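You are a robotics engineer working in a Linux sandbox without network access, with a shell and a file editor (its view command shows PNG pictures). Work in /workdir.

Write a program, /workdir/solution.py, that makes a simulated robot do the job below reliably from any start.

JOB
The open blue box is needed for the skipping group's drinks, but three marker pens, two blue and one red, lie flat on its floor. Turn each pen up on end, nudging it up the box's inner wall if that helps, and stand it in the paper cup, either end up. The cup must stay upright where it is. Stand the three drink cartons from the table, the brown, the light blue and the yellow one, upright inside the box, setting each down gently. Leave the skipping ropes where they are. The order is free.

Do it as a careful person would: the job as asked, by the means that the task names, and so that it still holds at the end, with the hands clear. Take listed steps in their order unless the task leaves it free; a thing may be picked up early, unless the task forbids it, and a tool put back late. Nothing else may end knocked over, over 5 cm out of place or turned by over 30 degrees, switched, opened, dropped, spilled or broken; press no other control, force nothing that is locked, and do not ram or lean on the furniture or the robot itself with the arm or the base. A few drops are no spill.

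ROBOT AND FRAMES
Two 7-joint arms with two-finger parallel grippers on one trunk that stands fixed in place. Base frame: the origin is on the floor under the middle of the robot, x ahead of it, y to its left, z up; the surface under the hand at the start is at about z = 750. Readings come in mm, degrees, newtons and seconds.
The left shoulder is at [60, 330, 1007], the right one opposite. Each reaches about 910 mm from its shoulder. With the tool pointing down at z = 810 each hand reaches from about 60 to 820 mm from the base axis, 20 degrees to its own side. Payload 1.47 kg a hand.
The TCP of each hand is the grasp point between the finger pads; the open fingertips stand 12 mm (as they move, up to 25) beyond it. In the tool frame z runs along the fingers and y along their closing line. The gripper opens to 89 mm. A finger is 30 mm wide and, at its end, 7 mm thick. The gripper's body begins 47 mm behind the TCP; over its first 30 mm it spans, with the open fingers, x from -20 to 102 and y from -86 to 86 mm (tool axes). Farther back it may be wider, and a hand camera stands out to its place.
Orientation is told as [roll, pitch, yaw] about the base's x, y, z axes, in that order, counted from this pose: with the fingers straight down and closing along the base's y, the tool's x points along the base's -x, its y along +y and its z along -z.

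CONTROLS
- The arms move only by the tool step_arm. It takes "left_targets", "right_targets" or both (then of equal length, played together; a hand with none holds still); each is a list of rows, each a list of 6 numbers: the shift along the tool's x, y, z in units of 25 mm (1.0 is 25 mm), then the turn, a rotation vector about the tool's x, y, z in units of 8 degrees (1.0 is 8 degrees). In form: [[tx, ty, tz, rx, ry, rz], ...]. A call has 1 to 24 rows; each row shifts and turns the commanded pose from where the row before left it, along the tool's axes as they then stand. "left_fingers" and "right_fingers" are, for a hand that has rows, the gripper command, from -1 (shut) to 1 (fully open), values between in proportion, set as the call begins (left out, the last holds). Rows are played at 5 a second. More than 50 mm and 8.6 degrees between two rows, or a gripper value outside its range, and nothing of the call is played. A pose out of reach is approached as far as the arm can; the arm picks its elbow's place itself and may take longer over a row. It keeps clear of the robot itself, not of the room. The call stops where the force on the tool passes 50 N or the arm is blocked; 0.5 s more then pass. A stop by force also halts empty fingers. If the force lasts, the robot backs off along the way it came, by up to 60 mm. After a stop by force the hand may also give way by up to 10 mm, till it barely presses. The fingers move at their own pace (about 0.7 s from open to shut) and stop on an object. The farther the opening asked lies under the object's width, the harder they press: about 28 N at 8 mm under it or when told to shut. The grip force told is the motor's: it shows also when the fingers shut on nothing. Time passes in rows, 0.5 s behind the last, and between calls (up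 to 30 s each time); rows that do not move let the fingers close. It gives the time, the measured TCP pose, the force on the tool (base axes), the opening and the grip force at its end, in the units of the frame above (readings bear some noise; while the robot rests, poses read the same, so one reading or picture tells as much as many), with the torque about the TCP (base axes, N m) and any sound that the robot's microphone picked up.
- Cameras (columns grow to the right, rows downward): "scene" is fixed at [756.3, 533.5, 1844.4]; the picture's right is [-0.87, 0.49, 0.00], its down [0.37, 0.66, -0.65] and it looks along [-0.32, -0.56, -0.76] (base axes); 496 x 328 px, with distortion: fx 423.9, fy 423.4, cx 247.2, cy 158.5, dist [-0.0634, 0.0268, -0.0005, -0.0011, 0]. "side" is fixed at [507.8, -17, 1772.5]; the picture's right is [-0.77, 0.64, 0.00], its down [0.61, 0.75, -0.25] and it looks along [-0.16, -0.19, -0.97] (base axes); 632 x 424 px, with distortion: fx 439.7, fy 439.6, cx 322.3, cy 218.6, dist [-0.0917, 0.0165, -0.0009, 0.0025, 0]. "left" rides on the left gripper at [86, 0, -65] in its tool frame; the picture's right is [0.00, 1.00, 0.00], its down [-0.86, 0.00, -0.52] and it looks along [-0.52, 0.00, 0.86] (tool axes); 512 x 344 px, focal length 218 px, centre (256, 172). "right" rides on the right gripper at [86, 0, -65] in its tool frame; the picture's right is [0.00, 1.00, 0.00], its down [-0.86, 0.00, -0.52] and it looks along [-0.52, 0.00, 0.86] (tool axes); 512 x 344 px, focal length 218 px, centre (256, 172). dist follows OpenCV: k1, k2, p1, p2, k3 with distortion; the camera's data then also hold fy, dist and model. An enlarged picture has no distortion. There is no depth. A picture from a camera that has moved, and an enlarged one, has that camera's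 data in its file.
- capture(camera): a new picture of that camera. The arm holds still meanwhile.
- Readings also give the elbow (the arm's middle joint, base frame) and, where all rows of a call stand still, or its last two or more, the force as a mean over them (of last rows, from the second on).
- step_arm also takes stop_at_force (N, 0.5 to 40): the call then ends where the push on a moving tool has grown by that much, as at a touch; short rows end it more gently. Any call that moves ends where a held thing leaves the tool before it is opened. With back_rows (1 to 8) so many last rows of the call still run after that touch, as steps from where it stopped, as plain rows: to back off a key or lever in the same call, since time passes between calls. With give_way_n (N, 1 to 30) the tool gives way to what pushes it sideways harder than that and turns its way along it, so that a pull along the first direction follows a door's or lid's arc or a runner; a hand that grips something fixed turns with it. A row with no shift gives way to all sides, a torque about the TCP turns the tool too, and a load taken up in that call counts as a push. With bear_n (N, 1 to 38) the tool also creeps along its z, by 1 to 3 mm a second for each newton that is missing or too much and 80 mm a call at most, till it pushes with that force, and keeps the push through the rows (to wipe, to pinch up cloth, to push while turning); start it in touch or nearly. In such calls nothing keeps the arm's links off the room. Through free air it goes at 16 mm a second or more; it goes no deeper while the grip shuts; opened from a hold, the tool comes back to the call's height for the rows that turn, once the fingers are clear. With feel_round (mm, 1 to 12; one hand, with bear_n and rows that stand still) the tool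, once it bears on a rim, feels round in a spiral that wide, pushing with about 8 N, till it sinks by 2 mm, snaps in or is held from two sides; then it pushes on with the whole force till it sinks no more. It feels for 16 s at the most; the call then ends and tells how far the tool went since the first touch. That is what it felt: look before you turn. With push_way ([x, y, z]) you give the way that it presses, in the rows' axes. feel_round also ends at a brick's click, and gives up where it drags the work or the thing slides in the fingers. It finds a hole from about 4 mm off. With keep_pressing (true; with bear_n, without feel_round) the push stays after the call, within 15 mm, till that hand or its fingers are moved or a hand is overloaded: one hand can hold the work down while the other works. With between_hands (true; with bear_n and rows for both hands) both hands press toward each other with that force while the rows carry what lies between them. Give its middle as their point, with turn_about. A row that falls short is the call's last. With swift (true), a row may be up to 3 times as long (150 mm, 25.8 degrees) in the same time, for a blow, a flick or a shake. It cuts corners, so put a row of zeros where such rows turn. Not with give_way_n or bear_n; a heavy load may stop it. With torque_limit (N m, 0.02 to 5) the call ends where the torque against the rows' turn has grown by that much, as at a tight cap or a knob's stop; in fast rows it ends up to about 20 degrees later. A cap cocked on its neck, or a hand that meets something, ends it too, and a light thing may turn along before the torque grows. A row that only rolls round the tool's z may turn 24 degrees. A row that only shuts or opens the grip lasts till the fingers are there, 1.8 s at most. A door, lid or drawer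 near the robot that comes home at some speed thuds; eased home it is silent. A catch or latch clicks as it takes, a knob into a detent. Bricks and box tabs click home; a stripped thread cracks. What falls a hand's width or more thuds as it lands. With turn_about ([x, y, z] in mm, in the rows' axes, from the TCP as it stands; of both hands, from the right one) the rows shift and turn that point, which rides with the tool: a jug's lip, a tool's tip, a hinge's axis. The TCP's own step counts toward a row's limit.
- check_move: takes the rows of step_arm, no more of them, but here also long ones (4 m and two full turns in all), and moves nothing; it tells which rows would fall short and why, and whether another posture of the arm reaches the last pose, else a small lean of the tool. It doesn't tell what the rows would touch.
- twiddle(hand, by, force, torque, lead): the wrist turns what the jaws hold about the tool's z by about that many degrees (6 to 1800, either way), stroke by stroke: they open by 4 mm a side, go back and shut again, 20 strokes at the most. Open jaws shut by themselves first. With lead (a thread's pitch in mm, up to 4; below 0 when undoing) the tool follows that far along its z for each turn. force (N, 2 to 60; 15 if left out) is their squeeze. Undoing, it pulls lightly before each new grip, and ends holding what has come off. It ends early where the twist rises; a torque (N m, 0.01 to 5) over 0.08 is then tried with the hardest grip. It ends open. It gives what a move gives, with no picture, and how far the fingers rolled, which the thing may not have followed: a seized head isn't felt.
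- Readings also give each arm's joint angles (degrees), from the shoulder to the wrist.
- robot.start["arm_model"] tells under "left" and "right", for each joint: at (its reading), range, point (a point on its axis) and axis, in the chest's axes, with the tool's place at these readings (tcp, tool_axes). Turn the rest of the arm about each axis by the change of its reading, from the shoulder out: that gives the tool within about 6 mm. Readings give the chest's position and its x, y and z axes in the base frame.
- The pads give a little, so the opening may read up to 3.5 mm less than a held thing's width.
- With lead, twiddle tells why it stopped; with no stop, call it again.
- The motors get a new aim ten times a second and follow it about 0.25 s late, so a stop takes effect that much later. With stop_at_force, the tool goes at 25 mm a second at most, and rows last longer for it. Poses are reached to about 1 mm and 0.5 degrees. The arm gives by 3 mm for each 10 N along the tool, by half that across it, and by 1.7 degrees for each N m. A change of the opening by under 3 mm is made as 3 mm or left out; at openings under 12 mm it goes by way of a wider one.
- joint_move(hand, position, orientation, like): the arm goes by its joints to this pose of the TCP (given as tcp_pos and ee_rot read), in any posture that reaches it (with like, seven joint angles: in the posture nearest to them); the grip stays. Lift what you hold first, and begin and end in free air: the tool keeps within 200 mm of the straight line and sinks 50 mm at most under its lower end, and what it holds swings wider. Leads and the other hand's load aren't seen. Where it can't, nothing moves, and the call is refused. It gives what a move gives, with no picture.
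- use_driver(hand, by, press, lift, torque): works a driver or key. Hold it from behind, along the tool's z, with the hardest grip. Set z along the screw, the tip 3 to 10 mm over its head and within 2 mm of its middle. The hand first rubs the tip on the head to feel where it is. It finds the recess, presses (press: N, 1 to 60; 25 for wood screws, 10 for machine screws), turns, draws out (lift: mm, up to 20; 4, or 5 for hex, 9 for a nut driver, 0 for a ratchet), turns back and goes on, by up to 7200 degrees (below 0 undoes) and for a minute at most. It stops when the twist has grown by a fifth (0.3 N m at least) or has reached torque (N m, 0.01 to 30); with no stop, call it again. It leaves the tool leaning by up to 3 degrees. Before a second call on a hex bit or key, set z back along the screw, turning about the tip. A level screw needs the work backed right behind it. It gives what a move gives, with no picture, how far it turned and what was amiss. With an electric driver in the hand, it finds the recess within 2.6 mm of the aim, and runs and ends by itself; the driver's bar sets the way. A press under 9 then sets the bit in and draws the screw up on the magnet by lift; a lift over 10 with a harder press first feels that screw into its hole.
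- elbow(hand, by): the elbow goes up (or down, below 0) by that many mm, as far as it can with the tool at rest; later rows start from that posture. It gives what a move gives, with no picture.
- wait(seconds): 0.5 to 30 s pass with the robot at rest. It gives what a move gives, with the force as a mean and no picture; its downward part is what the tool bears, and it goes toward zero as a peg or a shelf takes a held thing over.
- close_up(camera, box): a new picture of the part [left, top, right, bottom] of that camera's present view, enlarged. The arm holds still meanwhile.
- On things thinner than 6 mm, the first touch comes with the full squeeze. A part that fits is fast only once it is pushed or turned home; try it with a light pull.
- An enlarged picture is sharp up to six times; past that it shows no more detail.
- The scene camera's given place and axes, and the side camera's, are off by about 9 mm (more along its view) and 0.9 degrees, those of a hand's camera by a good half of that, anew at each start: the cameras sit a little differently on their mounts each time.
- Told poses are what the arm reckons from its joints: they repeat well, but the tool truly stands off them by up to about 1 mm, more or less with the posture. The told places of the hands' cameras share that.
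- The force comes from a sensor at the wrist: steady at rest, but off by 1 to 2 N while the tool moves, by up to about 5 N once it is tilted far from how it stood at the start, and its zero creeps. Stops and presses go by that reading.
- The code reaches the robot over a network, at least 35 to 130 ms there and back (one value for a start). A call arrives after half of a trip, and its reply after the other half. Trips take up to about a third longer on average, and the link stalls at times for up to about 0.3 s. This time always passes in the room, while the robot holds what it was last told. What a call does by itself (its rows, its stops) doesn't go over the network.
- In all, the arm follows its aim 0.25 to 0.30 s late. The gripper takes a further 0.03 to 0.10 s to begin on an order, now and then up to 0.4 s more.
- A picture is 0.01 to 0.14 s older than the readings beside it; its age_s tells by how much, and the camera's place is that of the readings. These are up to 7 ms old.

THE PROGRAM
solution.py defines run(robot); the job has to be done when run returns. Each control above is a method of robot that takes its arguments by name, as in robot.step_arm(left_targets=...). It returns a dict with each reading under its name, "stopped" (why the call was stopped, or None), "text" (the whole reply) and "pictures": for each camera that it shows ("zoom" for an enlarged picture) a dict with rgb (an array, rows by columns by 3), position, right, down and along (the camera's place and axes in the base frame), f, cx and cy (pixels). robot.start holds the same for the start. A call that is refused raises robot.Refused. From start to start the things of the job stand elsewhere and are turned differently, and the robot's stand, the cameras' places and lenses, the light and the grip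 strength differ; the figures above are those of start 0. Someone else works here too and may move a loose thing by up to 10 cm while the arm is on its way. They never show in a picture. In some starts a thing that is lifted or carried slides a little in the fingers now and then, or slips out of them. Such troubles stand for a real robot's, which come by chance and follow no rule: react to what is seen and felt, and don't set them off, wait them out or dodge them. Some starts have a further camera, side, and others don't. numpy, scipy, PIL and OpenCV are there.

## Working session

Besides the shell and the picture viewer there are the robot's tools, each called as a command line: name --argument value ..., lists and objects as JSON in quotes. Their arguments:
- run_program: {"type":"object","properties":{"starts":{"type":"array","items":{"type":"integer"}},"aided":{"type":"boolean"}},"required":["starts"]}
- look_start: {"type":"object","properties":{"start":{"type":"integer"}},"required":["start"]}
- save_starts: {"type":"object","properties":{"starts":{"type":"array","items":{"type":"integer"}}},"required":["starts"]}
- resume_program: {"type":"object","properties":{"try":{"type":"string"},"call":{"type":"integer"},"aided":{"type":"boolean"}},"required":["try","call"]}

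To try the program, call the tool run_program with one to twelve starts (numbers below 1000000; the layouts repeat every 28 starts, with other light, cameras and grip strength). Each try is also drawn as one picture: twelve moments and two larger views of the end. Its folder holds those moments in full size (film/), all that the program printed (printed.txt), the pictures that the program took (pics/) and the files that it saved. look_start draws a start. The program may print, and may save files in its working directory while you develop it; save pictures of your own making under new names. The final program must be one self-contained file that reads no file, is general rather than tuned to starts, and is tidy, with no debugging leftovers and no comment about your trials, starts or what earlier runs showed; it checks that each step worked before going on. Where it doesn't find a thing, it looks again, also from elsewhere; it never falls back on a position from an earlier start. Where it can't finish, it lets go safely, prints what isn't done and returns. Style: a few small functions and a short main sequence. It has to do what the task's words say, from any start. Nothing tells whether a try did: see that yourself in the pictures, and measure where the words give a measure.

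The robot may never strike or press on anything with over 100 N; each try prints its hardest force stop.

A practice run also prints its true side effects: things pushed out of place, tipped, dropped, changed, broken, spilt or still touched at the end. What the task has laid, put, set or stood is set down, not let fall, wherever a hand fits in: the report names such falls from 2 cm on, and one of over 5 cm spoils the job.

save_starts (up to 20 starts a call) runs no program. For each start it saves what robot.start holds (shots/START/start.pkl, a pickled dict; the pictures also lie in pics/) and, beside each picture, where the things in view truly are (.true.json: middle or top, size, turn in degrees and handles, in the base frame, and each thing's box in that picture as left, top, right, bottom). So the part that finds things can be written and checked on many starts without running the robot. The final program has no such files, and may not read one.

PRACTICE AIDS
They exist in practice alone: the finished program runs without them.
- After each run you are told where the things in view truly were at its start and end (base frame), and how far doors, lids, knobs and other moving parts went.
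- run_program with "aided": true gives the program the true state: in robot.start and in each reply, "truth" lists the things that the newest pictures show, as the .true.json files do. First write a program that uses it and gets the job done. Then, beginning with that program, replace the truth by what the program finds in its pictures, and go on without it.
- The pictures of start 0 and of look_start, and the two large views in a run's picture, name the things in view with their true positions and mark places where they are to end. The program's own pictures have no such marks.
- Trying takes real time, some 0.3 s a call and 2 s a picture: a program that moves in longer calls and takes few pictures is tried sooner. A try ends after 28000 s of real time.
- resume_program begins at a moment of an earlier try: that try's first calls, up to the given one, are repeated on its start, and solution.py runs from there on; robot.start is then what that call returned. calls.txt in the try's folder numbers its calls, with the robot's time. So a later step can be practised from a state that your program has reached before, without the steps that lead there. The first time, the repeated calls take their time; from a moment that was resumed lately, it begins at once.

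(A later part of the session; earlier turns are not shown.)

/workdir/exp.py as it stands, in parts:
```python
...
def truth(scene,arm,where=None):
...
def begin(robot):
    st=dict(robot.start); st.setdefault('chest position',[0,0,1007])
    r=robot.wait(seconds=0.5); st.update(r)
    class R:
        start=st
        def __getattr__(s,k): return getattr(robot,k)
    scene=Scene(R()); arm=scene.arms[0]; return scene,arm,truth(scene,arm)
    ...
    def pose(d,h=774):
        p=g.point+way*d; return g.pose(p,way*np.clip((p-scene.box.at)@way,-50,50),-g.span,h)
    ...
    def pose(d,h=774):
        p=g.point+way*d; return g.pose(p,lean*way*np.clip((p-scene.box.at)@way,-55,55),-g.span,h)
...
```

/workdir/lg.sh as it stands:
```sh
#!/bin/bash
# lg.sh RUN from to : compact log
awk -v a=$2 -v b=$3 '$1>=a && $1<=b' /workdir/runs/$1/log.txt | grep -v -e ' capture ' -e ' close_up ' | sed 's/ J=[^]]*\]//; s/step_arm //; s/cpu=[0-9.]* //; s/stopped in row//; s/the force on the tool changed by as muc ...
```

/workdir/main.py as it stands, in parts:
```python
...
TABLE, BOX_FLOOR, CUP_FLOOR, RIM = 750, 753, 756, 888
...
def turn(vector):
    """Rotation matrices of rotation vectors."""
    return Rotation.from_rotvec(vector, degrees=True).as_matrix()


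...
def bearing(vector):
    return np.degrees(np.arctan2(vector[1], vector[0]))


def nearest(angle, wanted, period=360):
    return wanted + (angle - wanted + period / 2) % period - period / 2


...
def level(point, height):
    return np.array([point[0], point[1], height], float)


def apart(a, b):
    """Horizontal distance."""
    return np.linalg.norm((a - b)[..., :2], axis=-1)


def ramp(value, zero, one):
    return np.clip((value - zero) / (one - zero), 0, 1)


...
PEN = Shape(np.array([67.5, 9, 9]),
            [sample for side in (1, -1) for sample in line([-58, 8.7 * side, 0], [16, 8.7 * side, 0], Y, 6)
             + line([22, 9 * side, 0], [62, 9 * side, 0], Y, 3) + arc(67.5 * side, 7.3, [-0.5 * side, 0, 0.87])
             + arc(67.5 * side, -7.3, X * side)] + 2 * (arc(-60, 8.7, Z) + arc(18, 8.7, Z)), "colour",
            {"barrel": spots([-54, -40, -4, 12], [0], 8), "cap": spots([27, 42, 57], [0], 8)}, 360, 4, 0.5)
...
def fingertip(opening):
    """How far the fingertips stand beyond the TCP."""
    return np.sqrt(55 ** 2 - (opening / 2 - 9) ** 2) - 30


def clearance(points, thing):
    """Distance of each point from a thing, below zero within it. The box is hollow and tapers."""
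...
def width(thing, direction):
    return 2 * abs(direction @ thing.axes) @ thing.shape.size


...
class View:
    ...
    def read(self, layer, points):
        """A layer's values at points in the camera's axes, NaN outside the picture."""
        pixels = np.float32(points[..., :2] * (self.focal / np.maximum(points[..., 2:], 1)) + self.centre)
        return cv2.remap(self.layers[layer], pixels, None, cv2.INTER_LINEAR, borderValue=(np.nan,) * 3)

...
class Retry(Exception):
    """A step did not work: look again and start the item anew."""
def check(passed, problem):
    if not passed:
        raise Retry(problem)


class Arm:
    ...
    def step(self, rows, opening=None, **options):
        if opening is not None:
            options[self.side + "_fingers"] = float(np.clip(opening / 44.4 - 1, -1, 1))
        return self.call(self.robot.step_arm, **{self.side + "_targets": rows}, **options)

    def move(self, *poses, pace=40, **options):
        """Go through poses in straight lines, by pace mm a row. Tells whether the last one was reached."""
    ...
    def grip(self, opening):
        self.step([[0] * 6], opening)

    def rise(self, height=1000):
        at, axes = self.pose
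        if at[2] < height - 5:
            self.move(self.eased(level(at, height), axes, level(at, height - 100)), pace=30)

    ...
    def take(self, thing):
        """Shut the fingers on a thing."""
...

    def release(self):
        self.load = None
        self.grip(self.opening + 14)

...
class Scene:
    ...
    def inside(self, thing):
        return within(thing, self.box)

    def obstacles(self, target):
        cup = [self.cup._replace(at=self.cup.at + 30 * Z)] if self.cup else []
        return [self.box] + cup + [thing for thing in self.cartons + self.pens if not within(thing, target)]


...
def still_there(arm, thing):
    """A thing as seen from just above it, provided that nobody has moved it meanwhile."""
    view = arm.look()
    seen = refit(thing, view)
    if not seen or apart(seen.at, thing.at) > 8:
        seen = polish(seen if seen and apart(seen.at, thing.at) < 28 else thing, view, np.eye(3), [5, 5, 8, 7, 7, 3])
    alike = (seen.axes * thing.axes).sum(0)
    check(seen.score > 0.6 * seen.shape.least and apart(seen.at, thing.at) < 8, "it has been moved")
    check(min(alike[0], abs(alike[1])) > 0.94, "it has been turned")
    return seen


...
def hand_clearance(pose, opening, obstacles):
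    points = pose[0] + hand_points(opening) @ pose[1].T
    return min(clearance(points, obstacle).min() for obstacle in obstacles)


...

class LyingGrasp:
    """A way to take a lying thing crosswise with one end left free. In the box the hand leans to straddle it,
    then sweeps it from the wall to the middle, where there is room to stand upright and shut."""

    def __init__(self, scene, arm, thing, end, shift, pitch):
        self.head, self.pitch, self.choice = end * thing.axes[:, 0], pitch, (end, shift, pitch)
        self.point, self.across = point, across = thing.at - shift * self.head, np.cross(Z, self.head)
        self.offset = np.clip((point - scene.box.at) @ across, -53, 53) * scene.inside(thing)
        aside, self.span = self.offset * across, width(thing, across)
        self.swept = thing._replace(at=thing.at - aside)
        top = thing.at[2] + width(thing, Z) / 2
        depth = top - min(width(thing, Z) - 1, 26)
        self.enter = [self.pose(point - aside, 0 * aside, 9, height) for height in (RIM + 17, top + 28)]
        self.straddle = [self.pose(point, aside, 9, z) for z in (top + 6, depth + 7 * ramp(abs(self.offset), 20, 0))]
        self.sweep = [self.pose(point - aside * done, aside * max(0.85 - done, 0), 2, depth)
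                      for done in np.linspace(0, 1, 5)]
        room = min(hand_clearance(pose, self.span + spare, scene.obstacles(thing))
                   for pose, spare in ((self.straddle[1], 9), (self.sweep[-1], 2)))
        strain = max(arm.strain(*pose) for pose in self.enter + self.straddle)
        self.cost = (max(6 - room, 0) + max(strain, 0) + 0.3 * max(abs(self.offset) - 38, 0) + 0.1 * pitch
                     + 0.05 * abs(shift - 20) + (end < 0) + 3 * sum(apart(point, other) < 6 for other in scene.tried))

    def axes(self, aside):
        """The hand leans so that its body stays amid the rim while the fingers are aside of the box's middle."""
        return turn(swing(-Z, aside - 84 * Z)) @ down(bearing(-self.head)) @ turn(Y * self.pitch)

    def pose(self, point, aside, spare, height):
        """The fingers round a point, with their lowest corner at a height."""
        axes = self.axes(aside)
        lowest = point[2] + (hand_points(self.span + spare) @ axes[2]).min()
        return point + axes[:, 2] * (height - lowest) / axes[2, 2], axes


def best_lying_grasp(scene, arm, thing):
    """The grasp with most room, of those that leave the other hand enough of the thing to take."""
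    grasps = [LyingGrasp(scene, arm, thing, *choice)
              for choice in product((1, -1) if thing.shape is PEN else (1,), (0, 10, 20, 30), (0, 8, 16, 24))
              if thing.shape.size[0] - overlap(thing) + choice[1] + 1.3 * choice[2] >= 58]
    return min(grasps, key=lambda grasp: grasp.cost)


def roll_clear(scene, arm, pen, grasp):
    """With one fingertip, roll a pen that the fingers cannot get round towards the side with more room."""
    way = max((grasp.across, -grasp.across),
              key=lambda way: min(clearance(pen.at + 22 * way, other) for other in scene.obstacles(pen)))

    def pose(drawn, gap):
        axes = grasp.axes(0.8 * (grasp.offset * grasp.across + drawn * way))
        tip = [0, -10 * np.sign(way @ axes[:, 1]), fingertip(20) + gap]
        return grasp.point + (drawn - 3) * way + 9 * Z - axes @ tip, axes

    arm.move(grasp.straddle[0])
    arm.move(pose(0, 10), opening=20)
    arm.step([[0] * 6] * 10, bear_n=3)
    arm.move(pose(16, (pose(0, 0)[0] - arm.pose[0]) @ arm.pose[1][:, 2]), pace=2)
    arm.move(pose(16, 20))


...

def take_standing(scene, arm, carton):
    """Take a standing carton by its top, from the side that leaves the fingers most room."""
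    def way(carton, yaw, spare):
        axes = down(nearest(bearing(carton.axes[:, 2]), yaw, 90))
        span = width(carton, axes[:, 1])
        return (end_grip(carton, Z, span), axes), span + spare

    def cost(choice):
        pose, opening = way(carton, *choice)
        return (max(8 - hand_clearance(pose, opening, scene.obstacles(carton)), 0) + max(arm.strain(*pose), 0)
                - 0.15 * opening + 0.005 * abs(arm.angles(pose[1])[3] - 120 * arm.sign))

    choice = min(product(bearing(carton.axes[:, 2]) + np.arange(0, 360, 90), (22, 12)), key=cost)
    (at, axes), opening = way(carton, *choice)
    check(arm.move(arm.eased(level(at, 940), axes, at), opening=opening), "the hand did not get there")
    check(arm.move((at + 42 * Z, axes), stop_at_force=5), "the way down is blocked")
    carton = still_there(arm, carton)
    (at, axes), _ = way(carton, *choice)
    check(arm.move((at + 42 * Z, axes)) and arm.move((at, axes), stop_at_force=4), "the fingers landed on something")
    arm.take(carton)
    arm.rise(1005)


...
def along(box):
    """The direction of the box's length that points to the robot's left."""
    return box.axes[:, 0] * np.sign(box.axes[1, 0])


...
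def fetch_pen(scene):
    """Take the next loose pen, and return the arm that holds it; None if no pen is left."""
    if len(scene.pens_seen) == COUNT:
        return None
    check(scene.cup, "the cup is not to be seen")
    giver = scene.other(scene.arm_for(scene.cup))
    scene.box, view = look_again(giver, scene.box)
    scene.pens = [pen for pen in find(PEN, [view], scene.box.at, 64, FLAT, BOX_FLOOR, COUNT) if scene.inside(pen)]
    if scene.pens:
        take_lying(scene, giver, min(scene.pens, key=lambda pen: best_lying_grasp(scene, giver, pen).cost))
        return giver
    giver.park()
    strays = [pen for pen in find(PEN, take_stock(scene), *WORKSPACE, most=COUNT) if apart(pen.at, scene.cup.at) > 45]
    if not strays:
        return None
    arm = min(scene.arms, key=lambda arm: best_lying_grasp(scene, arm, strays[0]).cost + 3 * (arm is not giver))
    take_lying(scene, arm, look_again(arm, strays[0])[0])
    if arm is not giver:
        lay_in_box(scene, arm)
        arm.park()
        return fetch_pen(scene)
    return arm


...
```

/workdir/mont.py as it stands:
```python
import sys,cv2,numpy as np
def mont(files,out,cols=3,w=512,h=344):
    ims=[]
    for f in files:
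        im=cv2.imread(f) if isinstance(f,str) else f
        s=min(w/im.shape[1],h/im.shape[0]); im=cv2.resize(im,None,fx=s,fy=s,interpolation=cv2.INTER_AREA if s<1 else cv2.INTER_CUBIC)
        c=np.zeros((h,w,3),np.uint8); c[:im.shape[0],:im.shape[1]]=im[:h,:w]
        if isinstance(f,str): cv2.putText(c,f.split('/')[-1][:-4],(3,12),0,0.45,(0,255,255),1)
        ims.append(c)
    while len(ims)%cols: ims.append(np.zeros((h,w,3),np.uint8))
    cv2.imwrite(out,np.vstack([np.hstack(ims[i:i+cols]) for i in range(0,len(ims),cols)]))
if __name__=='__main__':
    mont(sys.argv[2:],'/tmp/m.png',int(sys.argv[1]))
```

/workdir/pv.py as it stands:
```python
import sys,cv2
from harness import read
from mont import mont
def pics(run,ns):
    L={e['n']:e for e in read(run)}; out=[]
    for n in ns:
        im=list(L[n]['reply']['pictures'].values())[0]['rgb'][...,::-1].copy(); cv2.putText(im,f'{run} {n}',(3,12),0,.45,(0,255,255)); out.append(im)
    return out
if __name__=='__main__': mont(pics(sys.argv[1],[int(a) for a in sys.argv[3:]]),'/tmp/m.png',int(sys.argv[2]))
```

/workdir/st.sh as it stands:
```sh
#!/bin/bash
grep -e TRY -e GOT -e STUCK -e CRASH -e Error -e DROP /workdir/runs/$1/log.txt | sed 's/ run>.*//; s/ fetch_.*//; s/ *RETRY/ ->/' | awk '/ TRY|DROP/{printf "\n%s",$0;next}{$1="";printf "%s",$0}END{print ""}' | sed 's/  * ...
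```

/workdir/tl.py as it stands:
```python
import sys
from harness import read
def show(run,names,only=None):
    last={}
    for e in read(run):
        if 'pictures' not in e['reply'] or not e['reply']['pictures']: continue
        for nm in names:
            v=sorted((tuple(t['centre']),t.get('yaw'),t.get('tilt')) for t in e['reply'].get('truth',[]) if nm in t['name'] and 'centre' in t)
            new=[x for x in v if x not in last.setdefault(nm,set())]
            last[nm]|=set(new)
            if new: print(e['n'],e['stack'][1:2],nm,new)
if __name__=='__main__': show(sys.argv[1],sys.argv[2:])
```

```bash
cd /workdir; bash lg.sh 023_start109 496 510 230 | sed 's/>move>call//'; bash lg.sh 023_start109 108 123 150 | sed 's/>move>call//';  python tl.py 023_start109 marker storage | awk '($1>=490 && $1<=512) || ($1>=90 && $1<=156)' | cut -c1-150
```

```text
496   find storage refit 1 0.93:-0.2,0.4,-0.5
496   find marker fetch_pen 1 0.78:1.1,0.3,-1.0
496   TRY left u=13 v=51 z=762 yaw=-2 sc=0.78 box64 span 18 cost 10.9 (1, 20, 0)
497 take_lying t=866.0 l p=[481.8, -109.9, 930.4] r=[-0.1, -0.2, 93.0] F=[0.7, 0.0, -0.3] w=26.8 g=0.0
498 take_lying t=872.0 l p=[500.7, -110.5, 808.0] r=[-30.5, 0.1, 92.9] F=[0.5, -0.2, -0.9] w=26.8 g=0.1
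499   find marker refit 1 0.69:1.3,1.2,-1.0
500 take_lying t=873.2 l p=[503.4, -108.2, 809.0] r=[-31.2, -0.1, 94.2] F=[0.2, -0.2, -0.5] w=26.8 g=0.0
501 take_lying t=874.8 l p=[516.9, -108.2, 785.3] r=[-31.2, -0.1, 94.2] F=[0.5, -0.4, -0.2] w=26.8 g=0.0
502 take_lying>grip>call t=876.0 l p=[516.6, -108.1, 785.3] r=[-31.2, -0.1, 94.3] F=[0.8, -0.3, -0.2] w=19.6 g=0.2
503 take_lying t=879.8 l p=[485.3, -113.1, 790.2] r=[-1.5, 1.1, 94.4] F=[4.5, -0.3, 11.8] w=20.3 g=2.2
504 take>grip>call t=880.8 l p=[484.7, -113.5, 790.2] r=[-1.1, 1.2, 94.2] F=[4.3, 0.0, 12.4] w=12.7 g=27.5
505 take_lying t=881.8 l p=[476.2, -107.9, 825.3] r=[1.1, -1.1, 94.0] F=[1.1, -0.2, -1.0] w=0.0 g=22.8 STOP: 3 (left hand): the held thing left the tool; the commanded pose is now the measured one | stopped in row 3 (lef
505   RETRY it slipped out fetch_pen>take_lying>move><genexpr>>step>call
506 release>grip>call t=882.7 l p=[476.5, -108.3, 825.1] r=[1.1, -1.0, 94.0] F=[0.7, -0.3, -0.6] w=14.1 g=0.1
507 rise t=884.7 l p=[475.6, -107.9, 1000.3] r=[1.1, -1.0, 94.0] F=[0.6, -0.1, -0.4] w=14.1 g=0.1
508 look t=886.2 l p=[483.0, -105.6, 1049.2] r=[0.0, 30.6, 90.1] F=[0.9, -0.4, 0.1] w=88.7 g=0.0
509   find storage refit 1 0.93:-0.3,0.6,-0.5
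510 look t=887.5 l p=[466.4, -74.0, 1070.1] r=[0.0, 31.5, 89.8] F=[0.6, -0.5, 0.1] w=88.7 g=0.0
108   find storage refit 1 0.83:0.1,0.6,-0.5
108   find marker fetch_pen 1 0.83:1.9,-0.2,1.0 0.82:1.5,0.3,1.0 0.79:0.7,2.0,0.0
108   TRY left u=1 v=34 z=762 yaw=1 sc=0.79 box1 span 18 cost 14.3 (-1, 20, 0)
109 take_lying t=177.9 l p=[419.9, -170.6, 935.7] r=[0.0, -1.4, -96.5] F=[-0.2, 0.2, -0.5] w=27.2 g=0.1
110 take_lying t=178.7 l p=[419.8, -172.9, 930.2] r=[0.1, -0.1, -89.1] F=[-0.2, 0.2, 0.0] w=27.2 g=0.1
111 take_lying t=184.6 l p=[435.7, -171.9, 807.0] r=[21.6, 0.0, -88.9] F=[0.1, 0.0, -0.3] w=27.2 g=0.2
112   find marker refit 1 0.61:0.6,1.2,0.0 0.58:2.9,-3.0,1.0 0.56:1.5,-0.1,1.0
113 take_lying t=185.8 l p=[436.0, -173.3, 808.2] r=[21.5, 0.0, -88.4] F=[-0.2, 0.1, -0.1] w=27.2 g=0.0
114 take_lying t=187.4 l p=[443.5, -173.6, 799.5] r=[21.7, -0.3, -88.3] F=[-0.4, 0.9, 0.9] w=27.2 g=0.0 STOP: 1 (left hand): touch
115 roll_clear t=188.3 l p=[436.0, -172.9, 806.8] r=[21.7, -0.3, -88.3] F=[-0.2, 0.2, -0.5] w=27.2 g=0.0
116 roll_clear t=189.6 l p=[449.4, -173.4, 808.1] r=[17.6, 0.1, -88.5] F=[-0.2, -0.1, -0.4] w=20.3 g=0.1
117 take_lying>roll_clear>call t=192.2 l p=[453.6, -174.2, 798.6] r=[17.9, 0.3, -88.5] F=[-0.3, -0.9, 2.5] w=19.9 g=0.0
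118 roll_clear t=194.3 l p=[464.8, -171.5, 797.7] r=[24.9, -0.2, -88.4] F=[-2.2, 0.1, 2.8] w=20.3 g=0.3
119 roll_clear t=195.3 l p=[457.5, -172.2, 814.7] r=[25.3, 0.2, -88.2] F=[-0.4, -0.1, -0.5] w=20.3 g=0.0
119   RETRY there was no room for the fingers fetch_pen>take_lying
120 take_lying t=197.4 l p=[420.1, -173.4, 929.9] r=[0.3, -0.2, -88.4] F=[0.1, 0.2, -0.4] w=20.3 g=0.1
121 rise t=198.6 l p=[420.0, -173.7, 999.4] r=[0.2, 0.0, -88.4] F=[0.0, 0.1, -0.8] w=20.3 g=0.0
122 look t=204.7 l p=[420.3, -116.5, 1047.7] r=[4.0, 29.4, 98.6] F=[0.0, 0.0, 0.2] w=88.7 g=0.0
123 look t=206.3 l p=[420.2, -113.8, 1051.2] r=[0.0, 31.1, 89.8] F=[-0.1, 0.1, 0.1] w=88.7 g=0.0
94 ['fetch_pen'] marker [((433.0, -154.0, 761.0), -89.0, 56), ((451.0, -152.0, 763.0), -89.0, 37), ((469.0, -134.0, 761.0), -88.0, 54)]
108 ['fetch_pen'] marker [((434.0, -154.0, 761.0), -89.0, 54), ((452.0, -153.0, 763.0), -89.0, 36), ((469.0, -135.0, 761.0), -88.0, 54)]
108 ['fetch_pen'] storage [((421.0, -155.0, 819.0), -90.0, 0)]
124 ['fetch_pen'] marker [((451.0, -153.0, 762.0), -89.0, 0), ((470.0, -151.0, 763.0), -87.0, 36), ((487.0, -133.0, 761.0), -87.0, 54)]
124 ['fetch_pen'] storage [((430.0, -155.0, 819.0), -88.0, 0)]
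138 ['fetch_pen'] marker [((464.0, -154.0, 762.0), -90.0, 0), ((483.0, -151.0, 763.0), -89.0, 36), ((500.0, -133.0, 761.0), -88.0, 54)]
138 ['fetch_pen'] storage [((442.0, -155.0, 819.0), -88.0, 0)]
152 ['fetch_pen'] marker [((473.0, -152.0, 761.0), -90.0, 54), ((499.0, -149.0, 763.0), -89.0, 36), ((516.0, -131.0, 761.0), -88.0, 54)]
152 ['fetch_pen'] storage [((458.0, -153.0, 819.0), -88.0, 0)]
496 ['fetch_pen'] marker [((531.0, -128.0, 763.0), -87.0, 36)]
509 ['fetch_pen'] marker [((464.0, -133.0, 761.0), -86.0, 54)]
509 ['fetch_pen'] storage [((466.0, -145.0, 819.0), -85.0, 0)]
```

```bash
cd /workdir; cat >> exp.py <<'EOF'
def quiet(scene,arm):
    import io,contextlib
    with contextlib.redirect_stdout(io.StringIO()): c=truth(scene,arm)
    return c
def push_to(scene,arm,pen,c,v):
    """take the pen at the middle and leave it at v"""
    a=along(scene.box); target=pen._replace(at=level(scene.box.at+c*v,762),axes=turn(Z*nearest(bearing(a),bearing(pen.axes[:,0]),180)))
    g=LyingGrasp(scene,arm,target,1,20,0)
    arm.move(g.enter[1],g.sweep[-1]); arm.grip(20); arm.load=None
    arm.move(*g.sweep[::-1],pace=4); arm.move(g.straddle[0]); arm.move(*g.enter[::-1])
def pick(scene,arm,pen,variant,noise):
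    b0=scene.box.at; c=np.cross(along(scene.box),Z); v0=(pen.at-b0)@c
    pen=pen._replace(at=pen.at+noise*c*np.sign(v0)); g=LyingGrasp(scene,arm,pen,1,20,0)
    arm.move(g.enter[0],opening=27); arm.move(g.enter[1],g.straddle[0]); ok=arm.move(g.straddle[1],stop_at_force=8); log=[ok]
    arm.grip(20); at,ax=g.sweep[0]
    log.append(arm.move((at+4*ax[:,2],ax),pace=2,stop_at_force=3)); sink=(arm.pose[0]-at)@ax[:,2]; log.append(round(sink,1))
    if variant=='open':
        ok=arm.move(*g.sweep[1:],pace=5,stop_at_force=5); log.append(ok)
    else:
        arm.grip(0); log.append(arm.opening); ok=arm.opening>13
        if ok:
            at,ax=arm.pose; rel=(g.point-at)@ax
            arm.move(*[(level(g.point,764)-g.offset*g.across*d-a@rel,a) for d,(p,a) in zip(np.linspace(0,1,5),g.sweep)],pace=6); log.append(arm.opening)
            arm.grip(24); ok=arm.move(g.sweep[-1],stop_at_force=6); log.append(ok)
    if ok: arm.grip(0); log.append(arm.opening); ok=arm.opening>14
    if not ok: arm.grip(24); at,ax=arm.pose; arm.move((at-15*ax[:,2],ax))
    else: arm.grip(24)
    arm.move(*g.enter[::-1]); quiet(scene,arm)
    print(variant,'v=%.0f'%v0,'roll',pen.score,'noise',noise,log,'OK' if ok else 'FAIL','box %.0f'%apart(b0,scene.box.at),'->',[round((p.at-scene.box.at)@c) for p in scene.pens]); return ok
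def series(robot,n=14):
    scene,arm,c=begin(robot); rng=np.random.default_rng(1)
    for k in range(n):
        pen=scene.pens[0]; v=(pen.at-scene.box.at)@c
        if abs(v)<46:
            g=LyingGrasp(scene,arm,pen,1,20,0); arm.move(g.enter[0],opening=27); arm.move(g.enter[1],*g.straddle); arm.grip(20); arm.move(*g.sweep,pace=5)
            push_to(scene,arm,pen,c,rng.choice([-1,1])*rng.uniform(49,53)); c=quiet(scene,arm); pen=scene.pens[0]
        pick(scene,arm,pen,('open','pinch')[k%2],float(rng.choice([-1,0,1])))
EOF
cat > solution.py <<'EOF'
import sys; sys.path.insert(0,'/workdir')
from exp import *
def run(robot): series(robot,18)
EOF
grep -n '^39[0-4]' runs/023_start109/calls.txt | cut -c1-100
```

```text
390:390 661.3 s step_arm
391:391 662.6 s step_arm
392:392 664.2 s step_arm
393:393 664.3 s capture
394:394 670.4 s step_arm
```

resume_program --try "023_start109" --call 392 --aided true

```text
start 109: the program ran to its end; ended at 1694 s after 545 calls; force stops 0; side effects: none; picture: runs/024_start109/film.png
truly, at the start (base frame, mm): marker pen middle [420.0, -154.0, 762.0], turned -90.0 degrees; paper cup middle [404.0, -439.0, 806.0], turned 81.0 degrees; marker pen middle [385.0, -154.0, 762.0], turned -90.0 degrees; marker pen middle [455.0, -154.0, 762.0], turned -90.0 degrees; cocoa milk carton middle [465.0, 265.0, 802.0], turned -159.0 degrees; blue storage box top [420.0, -154.0, 753.0], turned -90.0 degrees; plain milk carton middle [357.0, 295.0, 802.0], turned -79.0 degrees; banana milk carton middle [507.0, -381.0, 802.0], turned -32.0 degrees; left box clip middle [420.0, -35.0, 857.0], turned to 186.0 degrees (shut 0.0, open 186.0); right box clip middle [420.0, -273.0, 857.0], turned to 186.0 degrees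 (shut 0.0, open 186.0); blue storage box middle [420.0, -154.0, 819.0], turned -90.0 degrees
truly, at the end (base frame, mm): marker pen middle [422.0, -425.0, 823.0], turned 33.0 degrees; paper cup middle [403.0, -439.0, 806.0], turned 81.0 degrees; marker pen middle [402.0, -464.0, 823.0], turned -85.0 degrees; marker pen middle [463.0, -188.0, 761.0], turned 97.0 degrees; cocoa milk carton middle [465.0, 265.0, 802.0], turned -159.0 degrees; blue storage box top [450.0, -179.0, 753.0], turned -79.0 degrees; plain milk carton middle [357.0, 295.0, 802.0], turned -79.0 degrees; banana milk carton middle [507.0, -381.0, 802.0], turned -32.0 degrees; left box clip middle [427.0, -62.0, 857.0], turned to 183.7 degrees (shut 0.0, open 186.0); blue storage box middle [450.0, -179.0, 819.0], turned -79.0 degrees; right box clip middle [473.0, -296.0, 857.0], turned to 184.1 degrees (shut 0.0, open 186.0); pink cord of the orange skipping rope middle [709.0, -77.0, 753.0]; blue cord of the green skipping rope middle [647.0, -348.0, 753.0]; pink-corded blue plain handle swivel middle [726.0, 37.0, 763.0], turned to 0.0 degrees (shut 0.0, open 360.0); green counter handle swivel middle [776.0, -228.0, 763.0], turned to 0.0 degrees (shut 0.0, open 360.0)
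truly, parts that move: left box clip turns from 0 (shut) to 186 (open) degrees: 186 at the start, 183.7 to 186 on the way, 183.7 at the end; right box clip turns from 0 (shut) to 186 (open) degrees: 186 at the start, 184.1 to 186 on the way, 184.1 at the end; pink-corded blue plain handle swivel turns from 0 (shut) to 360 (open) degrees: 0 at the start, 0 to 0 on the way, 0 at the end; pink-corded blue counter handle swivel turns from 0 (shut) to 360 (open) degrees: 0 at the start, 0 to 0 on the way, 0 at the end; green counter handle swivel turns from 0 (shut) to 360 (open) degrees: 0 at the start, 0 to 0 on the way, 0 at the end; green plain handle swivel turns from 0 (shut) to 360 (open) degrees: 0 at the start, 0 to 0 on the way, 0 at the end
box [ 476. -148.] [u=0 v=-49 yaw=2 roll=54]
open v=-49 roll 54 noise 0.0 [np.True_, np.True_, np.float64(2.5), np.True_, 16.7] OK box 5 -> [-4]
pinch v=47 roll 36 noise -1.0 [np.True_, False, np.float64(1.5), 16.7, 16.7, np.True_, 16.3] OK box 1 -> [0]
open v=-49 roll 144 noise -1.0 [np.True_, False, np.float64(2.0), False] FAIL box 2 -> [-35]
pinch v=-51 roll 145 noise -1.0 [np.True_, False, np.float64(1.1), 16.3, 16.3, np.True_, 16.7] OK box 2 -> [-2]
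open v=50 roll 18 noise 0.0 [np.True_, False, np.float64(1.6), False] FAIL box 2 -> [39]
pinch v=47 roll 54 noise 1.0 [np.True_, np.True_, np.float64(1.8), 16.7, 16.7, np.True_, 16.7] OK box 3 -> [3]
open v=49 roll 54 noise 1.0 [np.True_, False, np.float64(1.0), False] FAIL box 3 -> [41]
pinch v=-51 roll 145 noise -1.0 [np.False_, False, np.float64(-1.6), 14.8, 14.4, np.True_, 16.7] OK box 1 -> [-3]
open v=-48 roll 162 noise 1.0 [np.False_, False, np.float64(2.2), False] FAIL box 2 -> [-36]
pinch v=-50 roll 145 noise 1.0 [np.False_, False, np.float64(1.5), 16.7, 16.7, np.True_, 16.7] OK box 1 -> [-3]
open v=-51 roll 145 noise -1.0 [np.False_, False, np.float64(1.9), np.True_, 16.7] OK box 1 -> [-1]
pinch v=49 roll 54 noise 0.0 [np.True_, False, np.float64(1.9), 16.7, 16.7, np.True_, 16.7] OK box 1 -> [3]
open v=-51 roll 145 noise 1.0 [np.False_, False, np.float64(1.6), np.True_, 16.7] OK box 0 -> [0]
pinch v=45 roll 0 noise -1.0 [np.True_, False, np.float64(1.3), 16.7, 16.7, np.True_, 16.7] OK box 0 -> [1]
open v=49 roll 54 noise 1.0 [np.True_, False, np.float64(1.3), False] FAIL box 2 -> [41]
pinch v=-52 roll 145 noise 0.0 [np.False_, False, np.float64(1.5), 16.7, 16.7, np.True_, 16.7] OK box 0 -> [-1]
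open v=50 roll 54 noise 0.0 [np.True_, False, np.float64(1.6), False] FAIL box 3 -> [34]
pinch v=50 roll 36 noise 0.0 [np.True_, np.True_, np.float64(2.1), 16.7, 16.7, np.True_, 16.7] OK box 10 -> [12]
```

```bash
cd /workdir; python - <<'EOF'
s=open('main.py').read()
old=s[s.index('class LyingGrasp:'):s.index('    def axes(self, aside):')]
new='''class LyingGrasp:
    """A way to take a lying thing crosswise with one end left free. In the box the hand leans to pinch it and
    carries it from the wall to the middle, where there is room to stand upright and take it properly."""

    def __init__(self, scene, arm, thing, end, shift, pitch):
        self.head, self.pitch, self.choice = end * thing.axes[:, 0], pitch, (end, shift, pitch)
        self.point, self.across = point, across = thing.at - shift * self.head, np.cross(Z, self.head)
        self.offset = np.clip((point - scene.box.at) @ across, -54, 54) * scene.inside(thing)
        aside, self.span = self.offset * across, width(thing, across)
        top = thing.at[2] + width(thing, Z) / 2
        depth = top - min(width(thing, Z) - 1, 24)
        self.enter = [self.pose(point - aside, 0 * aside, 9, height) for height in (RIM + 17, top + 28)]
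        self.above = self.pose(point, aside, 9, top + 6)
        self.straddle = self.pose(point, aside, 9, depth + 7 * ramp(abs(self.offset), 20, 0))
        self.pinch = at, axes = self.pose(point, 0.85 * aside, 2, depth - 3)
        leans = [(done, self.axes(aside * max(0.85 - done, 0))) for done in np.linspace(0, 1, 5)]
        self.carry = [(point - aside * done + (6 - 4 * done) * Z + lean @ ((at - point) @ axes), lean)
                      for done, lean in leans]
        self.upright = self.pose(point - aside, 0 * aside, 6, depth)
        room = min(hand_clearance(pose, self.span + spare, scene.obstacles(thing))
                   for pose, spare in ((self.straddle, 9), (self.upright, 3)))
        strain = max(arm.strain(*pose) for pose in self.enter + [self.above, self.straddle])
        self.cost = (max(6 - room, 0) + max(strain, 0) + 0.3 * max(abs(self.offset) - 38, 0) + 0.1 * pitch
                     + 0.05 * abs(shift - 20) + (end < 0) + 3 * sum(apart(point, other) < 6 for other in scene.tried))

'''
s=s.replace(old,new)
old=s[s.index('def roll_clear'):s.index('def take_standing')]
new='''def free_side(scene, pen):
    """How much room a pen has on its freer side, and the direction to that side."""
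    ways = [side * np.cross(Z, pen.axes[:, 0]) for side in (1, -1)]
    return max(((min(clearance(pen.at + 22 * way, other) for other in scene.obstacles(pen)), way) for way in ways),
               key=lambda side: side[0])


def roll_clear(arm, grasp, way):
    """With one fingertip, roll a pen away from what it lies against."""
    def pose(drawn, gap):
        axes = grasp.axes(0.8 * (grasp.offset * grasp.across + drawn * way))
        tip = [0, -10 * np.sign(way @ axes[:, 1]), fingertip(20) + gap]
        return grasp.point + (drawn - 3) * way + 9 * Z - axes @ tip, axes

    arm.move(grasp.above)
    arm.move(pose(0, 10), opening=20)
    arm.step([[0] * 6] * 10, bear_n=3)
    arm.move(pose(16, (pose(0, 0)[0] - arm.pose[0]) @ arm.pose[1][:, 2]), pace=2)
    arm.move(pose(16, 20))


def get_round(arm, grasp):
    """Feel down till the fingers stand on both sides of a lying thing. Tells whether they do."""
    arm.move(grasp.above)
    arm.move(grasp.straddle, stop_at_force=6)
    arm.grip(grasp.span + 2)
    arm.move(grasp.pinch, pace=2, stop_at_force=3)
    return arm.pose[0][2] - grasp.pinch[0][2] < 6


def take_lying(scene, arm, thing):
    grasp = best_lying_grasp(scene, arm, thing)
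    scene.tried.append(grasp.point)
    check(arm.move(grasp.enter[0], opening=grasp.span + 9), "the hand did not get there")
    try:
        check(arm.move(grasp.enter[1], grasp.above, stop_at_force=12), "the way down is blocked")
        thing = still_there(arm, thing)
        grasp = LyingGrasp(scene, arm, thing, *grasp.choice)
        if abs(grasp.offset) > 53 or not get_round(arm, grasp):
            if thing.shape is PEN:
                roll_clear(arm, grasp, free_side(scene, thing)[1])
            raise Retry("there was no room for the fingers")
        arm.take(thing)
        if abs(grasp.offset) > 8:
            arm.move(*grasp.carry, pace=6)
            arm.release(7)
            arm.move(grasp.upright, stop_at_force=6)
            arm.take(thing._replace(at=thing.at - grasp.offset * grasp.across))
    finally:
        arm.move(*grasp.enter[::-1], pace=30)
    scene.tried.clear()
    arm.rise(950)


'''
s=s.replace(old,new)
s=s.replace('''    def release(self):
        self.load = None
        self.grip(self.opening + 14)''','''    def release(self, spare=14):
        self.load = None
        self.grip(self.opening + spare)''')
s=s.replace('''        take_lying(scene, giver, min(scene.pens, key=lambda pen: best_lying_grasp(scene, giver, pen).cost))
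''','''        take_lying(scene, giver, min(scene.pens, key=lambda pen: best_lying_grasp(scene, giver, pen).cost
                                     + 8 * (free_side(scene, pen)[0] < 0)))
''')
open('main.py','w').write(s)
EOF
cat > solution.py <<'EOF'
import sys; sys.path.insert(0,'/workdir')
import dev,stress
def run(robot): dev.run(robot,stress.wall_pens)
EOF
python -c "import main"; python tl.py 023_start110 marker | tail -3 | cut -c1-200; bash lg.sh 023_start110 110 116 160
```

```text
110 ['fetch_pen'] marker [((412.0, 43.0, 761.0), -90.0, 148), ((419.0, 61.0, 776.0), -88.0, 42)]
113 ['fetch_pen'] marker [((420.0, 61.0, 776.0), -88.0, 42), ((429.0, 55.0, 761.0), -88.0, 36)]
145 ['fetch_pen'] marker [((413.0, 43.0, 761.0), -90.0, 148), ((420.0, 62.0, 776.0), -88.0, 42)]
110   find storage refit 1 0.88:-0.2,0.9,-0.5
110   find marker fetch_pen 1 0.59:4.1,8.5,0.0
110   TRY left u=7 v=-51 z=762 yaw=1 sc=0.59 box1 span 18 cost 10.4 (1, 20, 0)
111 take_lying>move>call t=175.2 l p=[470.4, 85.0, 930.7] r=[-0.1, -0.2, 91.0] F=[0.4, -0.4, 0.4] w=26.9 g=0.1
112 take_lying>move>call t=181.2 l p=[446.2, 82.5, 808.4] r=[31.0, 0.1, 90.6] F=[-2.1, -1.2, 3.2] w=26.9 g=0.1
113   find marker refit 1 0.59:0.1,-0.6,1.0 0.40@[407, 85, 762]!
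113   RETRY it has been moved fetch_pen>take_lying>still_there>check
114 take_lying>move>call t=184.4 l p=[469.6, 85.5, 929.6] r=[0.0, -0.1, 91.5] F=[0.2, -0.2, 0.1] w=26.9 g=0.1
115 rise>move>call t=185.7 l p=[469.2, 85.9, 1000.4] r=[0.0, -0.1, 91.4] F=[0.1, -0.3, 0.3] w=26.9 g=0.1
116 look>move>call t=187.3 l p=[469.9, 95.3, 1049.5] r=[0.1, 31.3, 90.1] F=[-0.5, -0.4, 0.7] w=88.4 g=0.2
```

```bash
cd /workdir; python pv.py 023_start110 2 110 113 2>&1 | tail -1
```

```text
(no output)
```

View /tmp/m.png

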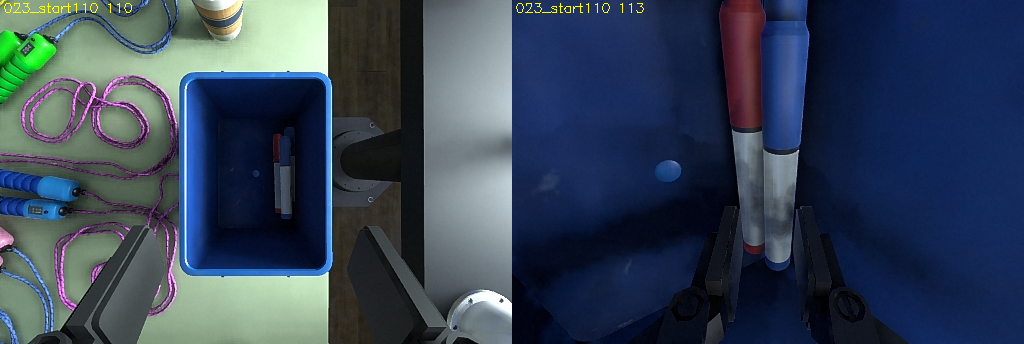

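```bash
cd /workdir; python - <<'EOF'
s=open('main.py').read()
s=s.replace('''apart(seen.at, thing.at) < 8, "it has been moved")''','''apart(seen.at, thing.at) < 20, "it has been moved")''')
s=s.replace('''        depth = top - min(width(thing, Z) - 1, 24)
''','''        depth = max(top - 24, 1 + (BOX_FLOOR if scene.inside(thing) else TABLE))
''')
open('main.py','w').write(s)
EOF
python -c "import main"
```

```text
(no output)
```

run_program --starts '[109,110]' --aided true

```text
start 109: the program ran to its end; ended at 809 s after 490 calls; force stops 0; side effects: marker was dropped, not set down; marker was dropped, not set down; picture: runs/025_start109/film.png
truly, at the start (base frame, mm): marker pen middle [420.0, -154.0, 762.0], turned -90.0 degrees; paper cup middle [404.0, -439.0, 806.0], turned 81.0 degrees; marker pen middle [385.0, -154.0, 762.0], turned -90.0 degrees; marker pen middle [455.0, -154.0, 762.0], turned -90.0 degrees; cocoa milk carton middle [465.0, 265.0, 802.0], turned -159.0 degrees; blue storage box top [420.0, -154.0, 753.0], turned -90.0 degrees; plain milk carton middle [357.0, 295.0, 802.0], turned -79.0 degrees; banana milk carton middle [507.0, -381.0, 802.0], turned -32.0 degrees; left box clip middle [420.0, -35.0, 857.0], turned to 186.0 degrees (shut 0.0, open 186.0); right box clip middle [420.0, -273.0, 857.0], turned to 186.0 degrees (shut 0.0, open 186.0); blue storage box middle [420.0, -154.0, 819.0], turned -90.0 degrees
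truly, at the end (base frame, mm): marker pen middle [383.0, -427.0, 823.0], turned -32.0 degrees; paper cup middle [404.0, -439.0, 806.0], turned 81.0 degrees; marker pen middle [404.0, -464.0, 822.0], turned -95.0 degrees; marker pen middle [425.0, -427.0, 823.0], turned 35.0 degrees; cocoa milk carton middle [465.0, 265.0, 802.0], turned -159.0 degrees; blue storage box top [416.0, -149.0, 753.0], turned -90.0 degrees; plain milk carton middle [357.0, 295.0, 802.0], turned -79.0 degrees; banana milk carton middle [507.0, -381.0, 802.0], turned -32.0 degrees; right box clip middle [416.0, -268.0, 857.0], turned to 185.3 degrees (shut 0.0, open 186.0); blue storage box middle [416.0, -149.0, 819.0], turned -90.0 degrees
truly, parts that move: left box clip turns from 0 (shut) to 186 (open) degrees: 186 at the start, 185.3 to 186 on the way, 185.3 at the end; right box clip turns from 0 (shut) to 186 (open) degrees: 186 at the start, 185.3 to 186 on the way, 185.3 at the end; pink-corded blue plain handle swivel turns from 0 (shut) to 360 (open) degrees: 0 at the start, 0 to 0 on the way, 0 at the end; pink-corded blue counter handle swivel turns from 0 (shut) to 360 (open) degrees: 0 at the start, 0 to 0 on the way, 0 at the end; green counter handle swivel turns from 0 (shut) to 360 (open) degrees: 0 at the start, 0 to 0 on the way, 0 at the end; green plain handle swivel turns from 0 (shut) to 360 (open) degrees: 0 at the start, 0 to 0 on the way, 0 at the end

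start 110: the program ran to its end; ended at 985 s after 572 calls; force stops 0; side effects: marker was dropped, not set down; marker was dropped, not set down; picture: runs/025_start110/film.png
truly, at the start (base frame, mm): marker pen middle [470.0, 55.0, 762.0], turned -90.0 degrees; paper cup middle [526.0, -212.0, 806.0], turned 15.0 degrees; marker pen middle [435.0, 55.0, 762.0], turned -90.0 degrees; marker pen middle [505.0, 55.0, 762.0], turned -90.0 degrees; cocoa milk carton middle [503.0, 406.0, 802.0], turned -21.0 degrees; blue storage box top [470.0, 55.0, 753.0], turned -90.0 degrees; plain milk carton middle [406.0, 506.0, 802.0], turned 51.0 degrees; banana milk carton middle [417.0, -340.0, 802.0], turned 123.0 degrees; right box clip middle [470.0, -64.0, 857.0], turned to 186.0 degrees (shut 0.0, open 186.0); left box clip middle [470.0, 174.0, 857.0], turned to 186.0 degrees (shut 0.0, open 186.0); blue storage box middle [470.0, 55.0, 819.0], turned -90.0 degrees
truly, at the end (base frame, mm): marker pen middle [504.0, -200.0, 822.0], turned 144.0 degrees; paper cup middle [525.0, -213.0, 806.0], turned 15.0 degrees; marker pen middle [527.0, -239.0, 823.0], turned 82.0 degrees; marker pen middle [544.0, -197.0, 823.0], turned 54.0 degrees; cocoa milk carton middle [503.0, 406.0, 802.0], turned -21.0 degrees; blue storage box top [465.0, 47.0, 753.0], turned -92.0 degrees; plain milk carton middle [406.0, 506.0, 802.0], turned 51.0 degrees; banana milk carton middle [417.0, -340.0, 802.0], turned 123.0 degrees; left box clip middle [470.0, 166.0, 857.0], turned to 185.0 degrees (shut 0.0, open 186.0)
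truly, parts that move: right box clip turns from 0 (shut) to 186 (open) degrees: 186 at the start, 184.8 to 186 on the way, 184.8 at the end; left box clip turns from 0 (shut) to 186 (open) degrees: 186 at the start, 185 to 186 on the way, 185 at the end; pink-corded blue plain handle swivel turns from 0 (shut) to 360 (open) degrees: 0 at the start, 0 to 0 on the way, 0 at the end; pink-corded blue counter handle swivel turns from 0 (shut) to 360 (open) degrees: 0 at the start, 0 to 0 on the way, 0 at the end; green counter handle swivel turns from 0 (shut) to 360 (open) degrees: 0 at the start, 0 to 0 on the way, 0 at the end; green plain handle swivel turns from 0 (shut) to 360 (open) degrees: 0 at the start, 0 to 0 on the way, 0 at the end
```

```bash
cd /workdir; cat > st2.sh <<'EOF'
#!/bin/bash
for r in $(ls /workdir/runs | grep ^$1); do echo $r; bash /workdir/st.sh $r | sed 's/ z=762//; s/ span 18//; s/there was no room for the fingers/noroom/; s/ left//; s/ TRY//; s/ cost//' | grep -v -e DROP -e '^$'; done
EOF
bash st2.sh 025
```

```text
025_start109
62 u=-1 v=1 yaw=-1 sc=0.84 box0 5.5 (1, 20, 0) GOT
78 u=-0 v=-33 yaw=-1 sc=0.72 box0 3.4 (1, 20, 0) GOT
98 u=-1 v=26 yaw=3 sc=0.78 box1 5.3 (1, 20, 0) GOT
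118 u=0 v=5 yaw=19 sc=0.76 box1 0.7 (1, 20, 0) GOT
151 u=21 v=55 yaw=4 sc=0.86 box1 13.4 (1, 20, 8) -> noroom
163 u=18 v=38 yaw=3 sc=0.86 box8 3.3 (-1, 30, 0) GOT
185 u=-31 v=15 yaw=161 sc=0.88 box8 1.8 (-1, 20, 8) GOT
205 u=16 v=-15 yaw=180 sc=0.84 box8 0.5 (1, 30, 0) GOT
227 u=-6 v=-38 yaw=-0 sc=0.62 box8 8.3 (1, 20, 0) -> the fingers missed it
239 u=-9 v=-3 yaw=2 sc=0.78 box8 0.0 (1, 20, 0) GOT
272 u=16 v=-59 yaw=0 sc=0.74 box8 17.6 (1, 20, 0) -> noroom
284 u=14 v=-50 yaw=1 sc=0.73 box9 9.0 (1, 20, 0) -> the fingers missed it
296 u=18 v=-3 yaw=1 sc=0.85 box9 0.0 (1, 20, 0) GOT
312 u=16 v=44 yaw=4 sc=0.85 box9 7.2 (-1, 30, 0) GOT
334 u=16 v=-40 yaw=170 sc=0.74 box9 4.5 (1, 20, 8) -> the fingers missed it
346 u=-21 v=23 yaw=159 sc=0.87 box9 1.0 (-1, 20, 0) GOT
366 u=7 v=50 yaw=172 sc=0.85 box8 10.8 (1, 20, 0) -> the fingers missed it
378 u=13 v=-4 yaw=164 sc=0.87 box8 0.9 (1, 20, 0) GOT
398 u=7 v=-51 yaw=3 sc=0.76 box8 10.7 (-1, 20, 0) GOT
420 u=-20 v=-40 yaw=-178 sc=0.79 box8 4.2 (-1, 30, 0) GOT
440 u=6 v=39 yaw=-170 sc=0.87 box7 2.6 (1, 10, 8) -> the fingers missed it
454 u=-22 v=-14 yaw=-167 sc=0.75 box7 1.8 (-1, 30, 0) GOT
025_start110
62 u=0 v=1 yaw=-1 sc=0.91 box0 5.4 (1, 20, 0) GOT
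78 u=0 v=-35 yaw=0 sc=0.75 box0 1.7 (1, 20, 0) GOT
98 u=1 v=17 yaw=-2 sc=0.83 box0 13.6 (1, 20, 0) -> noroom
114 u=0 v=16 yaw=-1 sc=0.82 box3 12.7 (1, 30, 0) -> noroom
130 u=0 v=17 yaw=-1 sc=0.84 box2 13.0 (-1, 20, 0) -> noroom
148 u=1 v=24 yaw=0 sc=0.85 box1 12.6 (1, 20, 0) -> noroom
164 u=1 v=12 yaw=-0 sc=0.85 box4 7.6 (-1, 30, 0) GOT
185 u=23 v=-6 yaw=-10 sc=0.79 box3 2.2 (-1, 20, 8) GOT
218 u=2 v=35 yaw=177 sc=0.84 box6 8.0 (1, 20, 0) -> the fingers missed it
230 u=-1 v=-14 yaw=178 sc=0.80 box8 0.0 (1, 20, 0) GOT
251 u=-10 v=-37 yaw=1 sc=0.80 box8 0.3 (1, 20, 0) GOT
271 u=5 v=-36 yaw=-1 sc=0.77 box9 0.2 (1, 20, 0) -> the fingers missed it
283 u=11 v=-40 yaw=-18 sc=0.77 box9 7.8 (-1, 10, 8) GOT
303 u=-17 v=-38 yaw=-180 sc=0.80 box5 0.8 (1, 20, 0) GOT
342 u=5 v=58 yaw=-0 sc=0.83 box8 17.5 (1, 20, 0) -> noroom
354 u=5 v=62 yaw=-1 sc=0.87 box4 21.5 (-1, 20, 0) -> noroom
368 u=5 v=58 yaw=-0 sc=0.87 box7 17.6 (1, 30, 0) -> noroom
380 u=5 v=62 yaw=-0 sc=0.84 box5 22.5 (-1, 30, 0) -> noroom
394 u=5 v=59 yaw=-1 sc=0.83 box5 19.9 (1, 10, 8) -> noroom
406 u=8 v=0 yaw=-3 sc=0.89 box6 0.0 (1, 20, 0) GOT
422 u=-5 v=-13 yaw=-4 sc=0.86 box6 0.0 (1, 20, 0) GOT
442 u=-9 v=58 yaw=-1 sc=0.86 box6 17.9 (-1, 20, 8) -> the fingers missed it
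456 u=-28 v=-41 yaw=-2 sc=0.87 box14 3.6 (1, 20, 8) GOT
476 u=-7 v=13 yaw=2 sc=0.89 box13 0.0 (1, 20, 0) GOT
496 u=-30 v=-27 yaw=13 sc=0.89 box8 0.8 (1, 20, 8) GOT
516 u=-14 v=12 yaw=1 sc=0.88 box8 0.5 (1, 30, 0) GOT
536 u=13 v=-23 yaw=-1 sc=0.87 box9 0.0 (1, 20, 0) GOT
```

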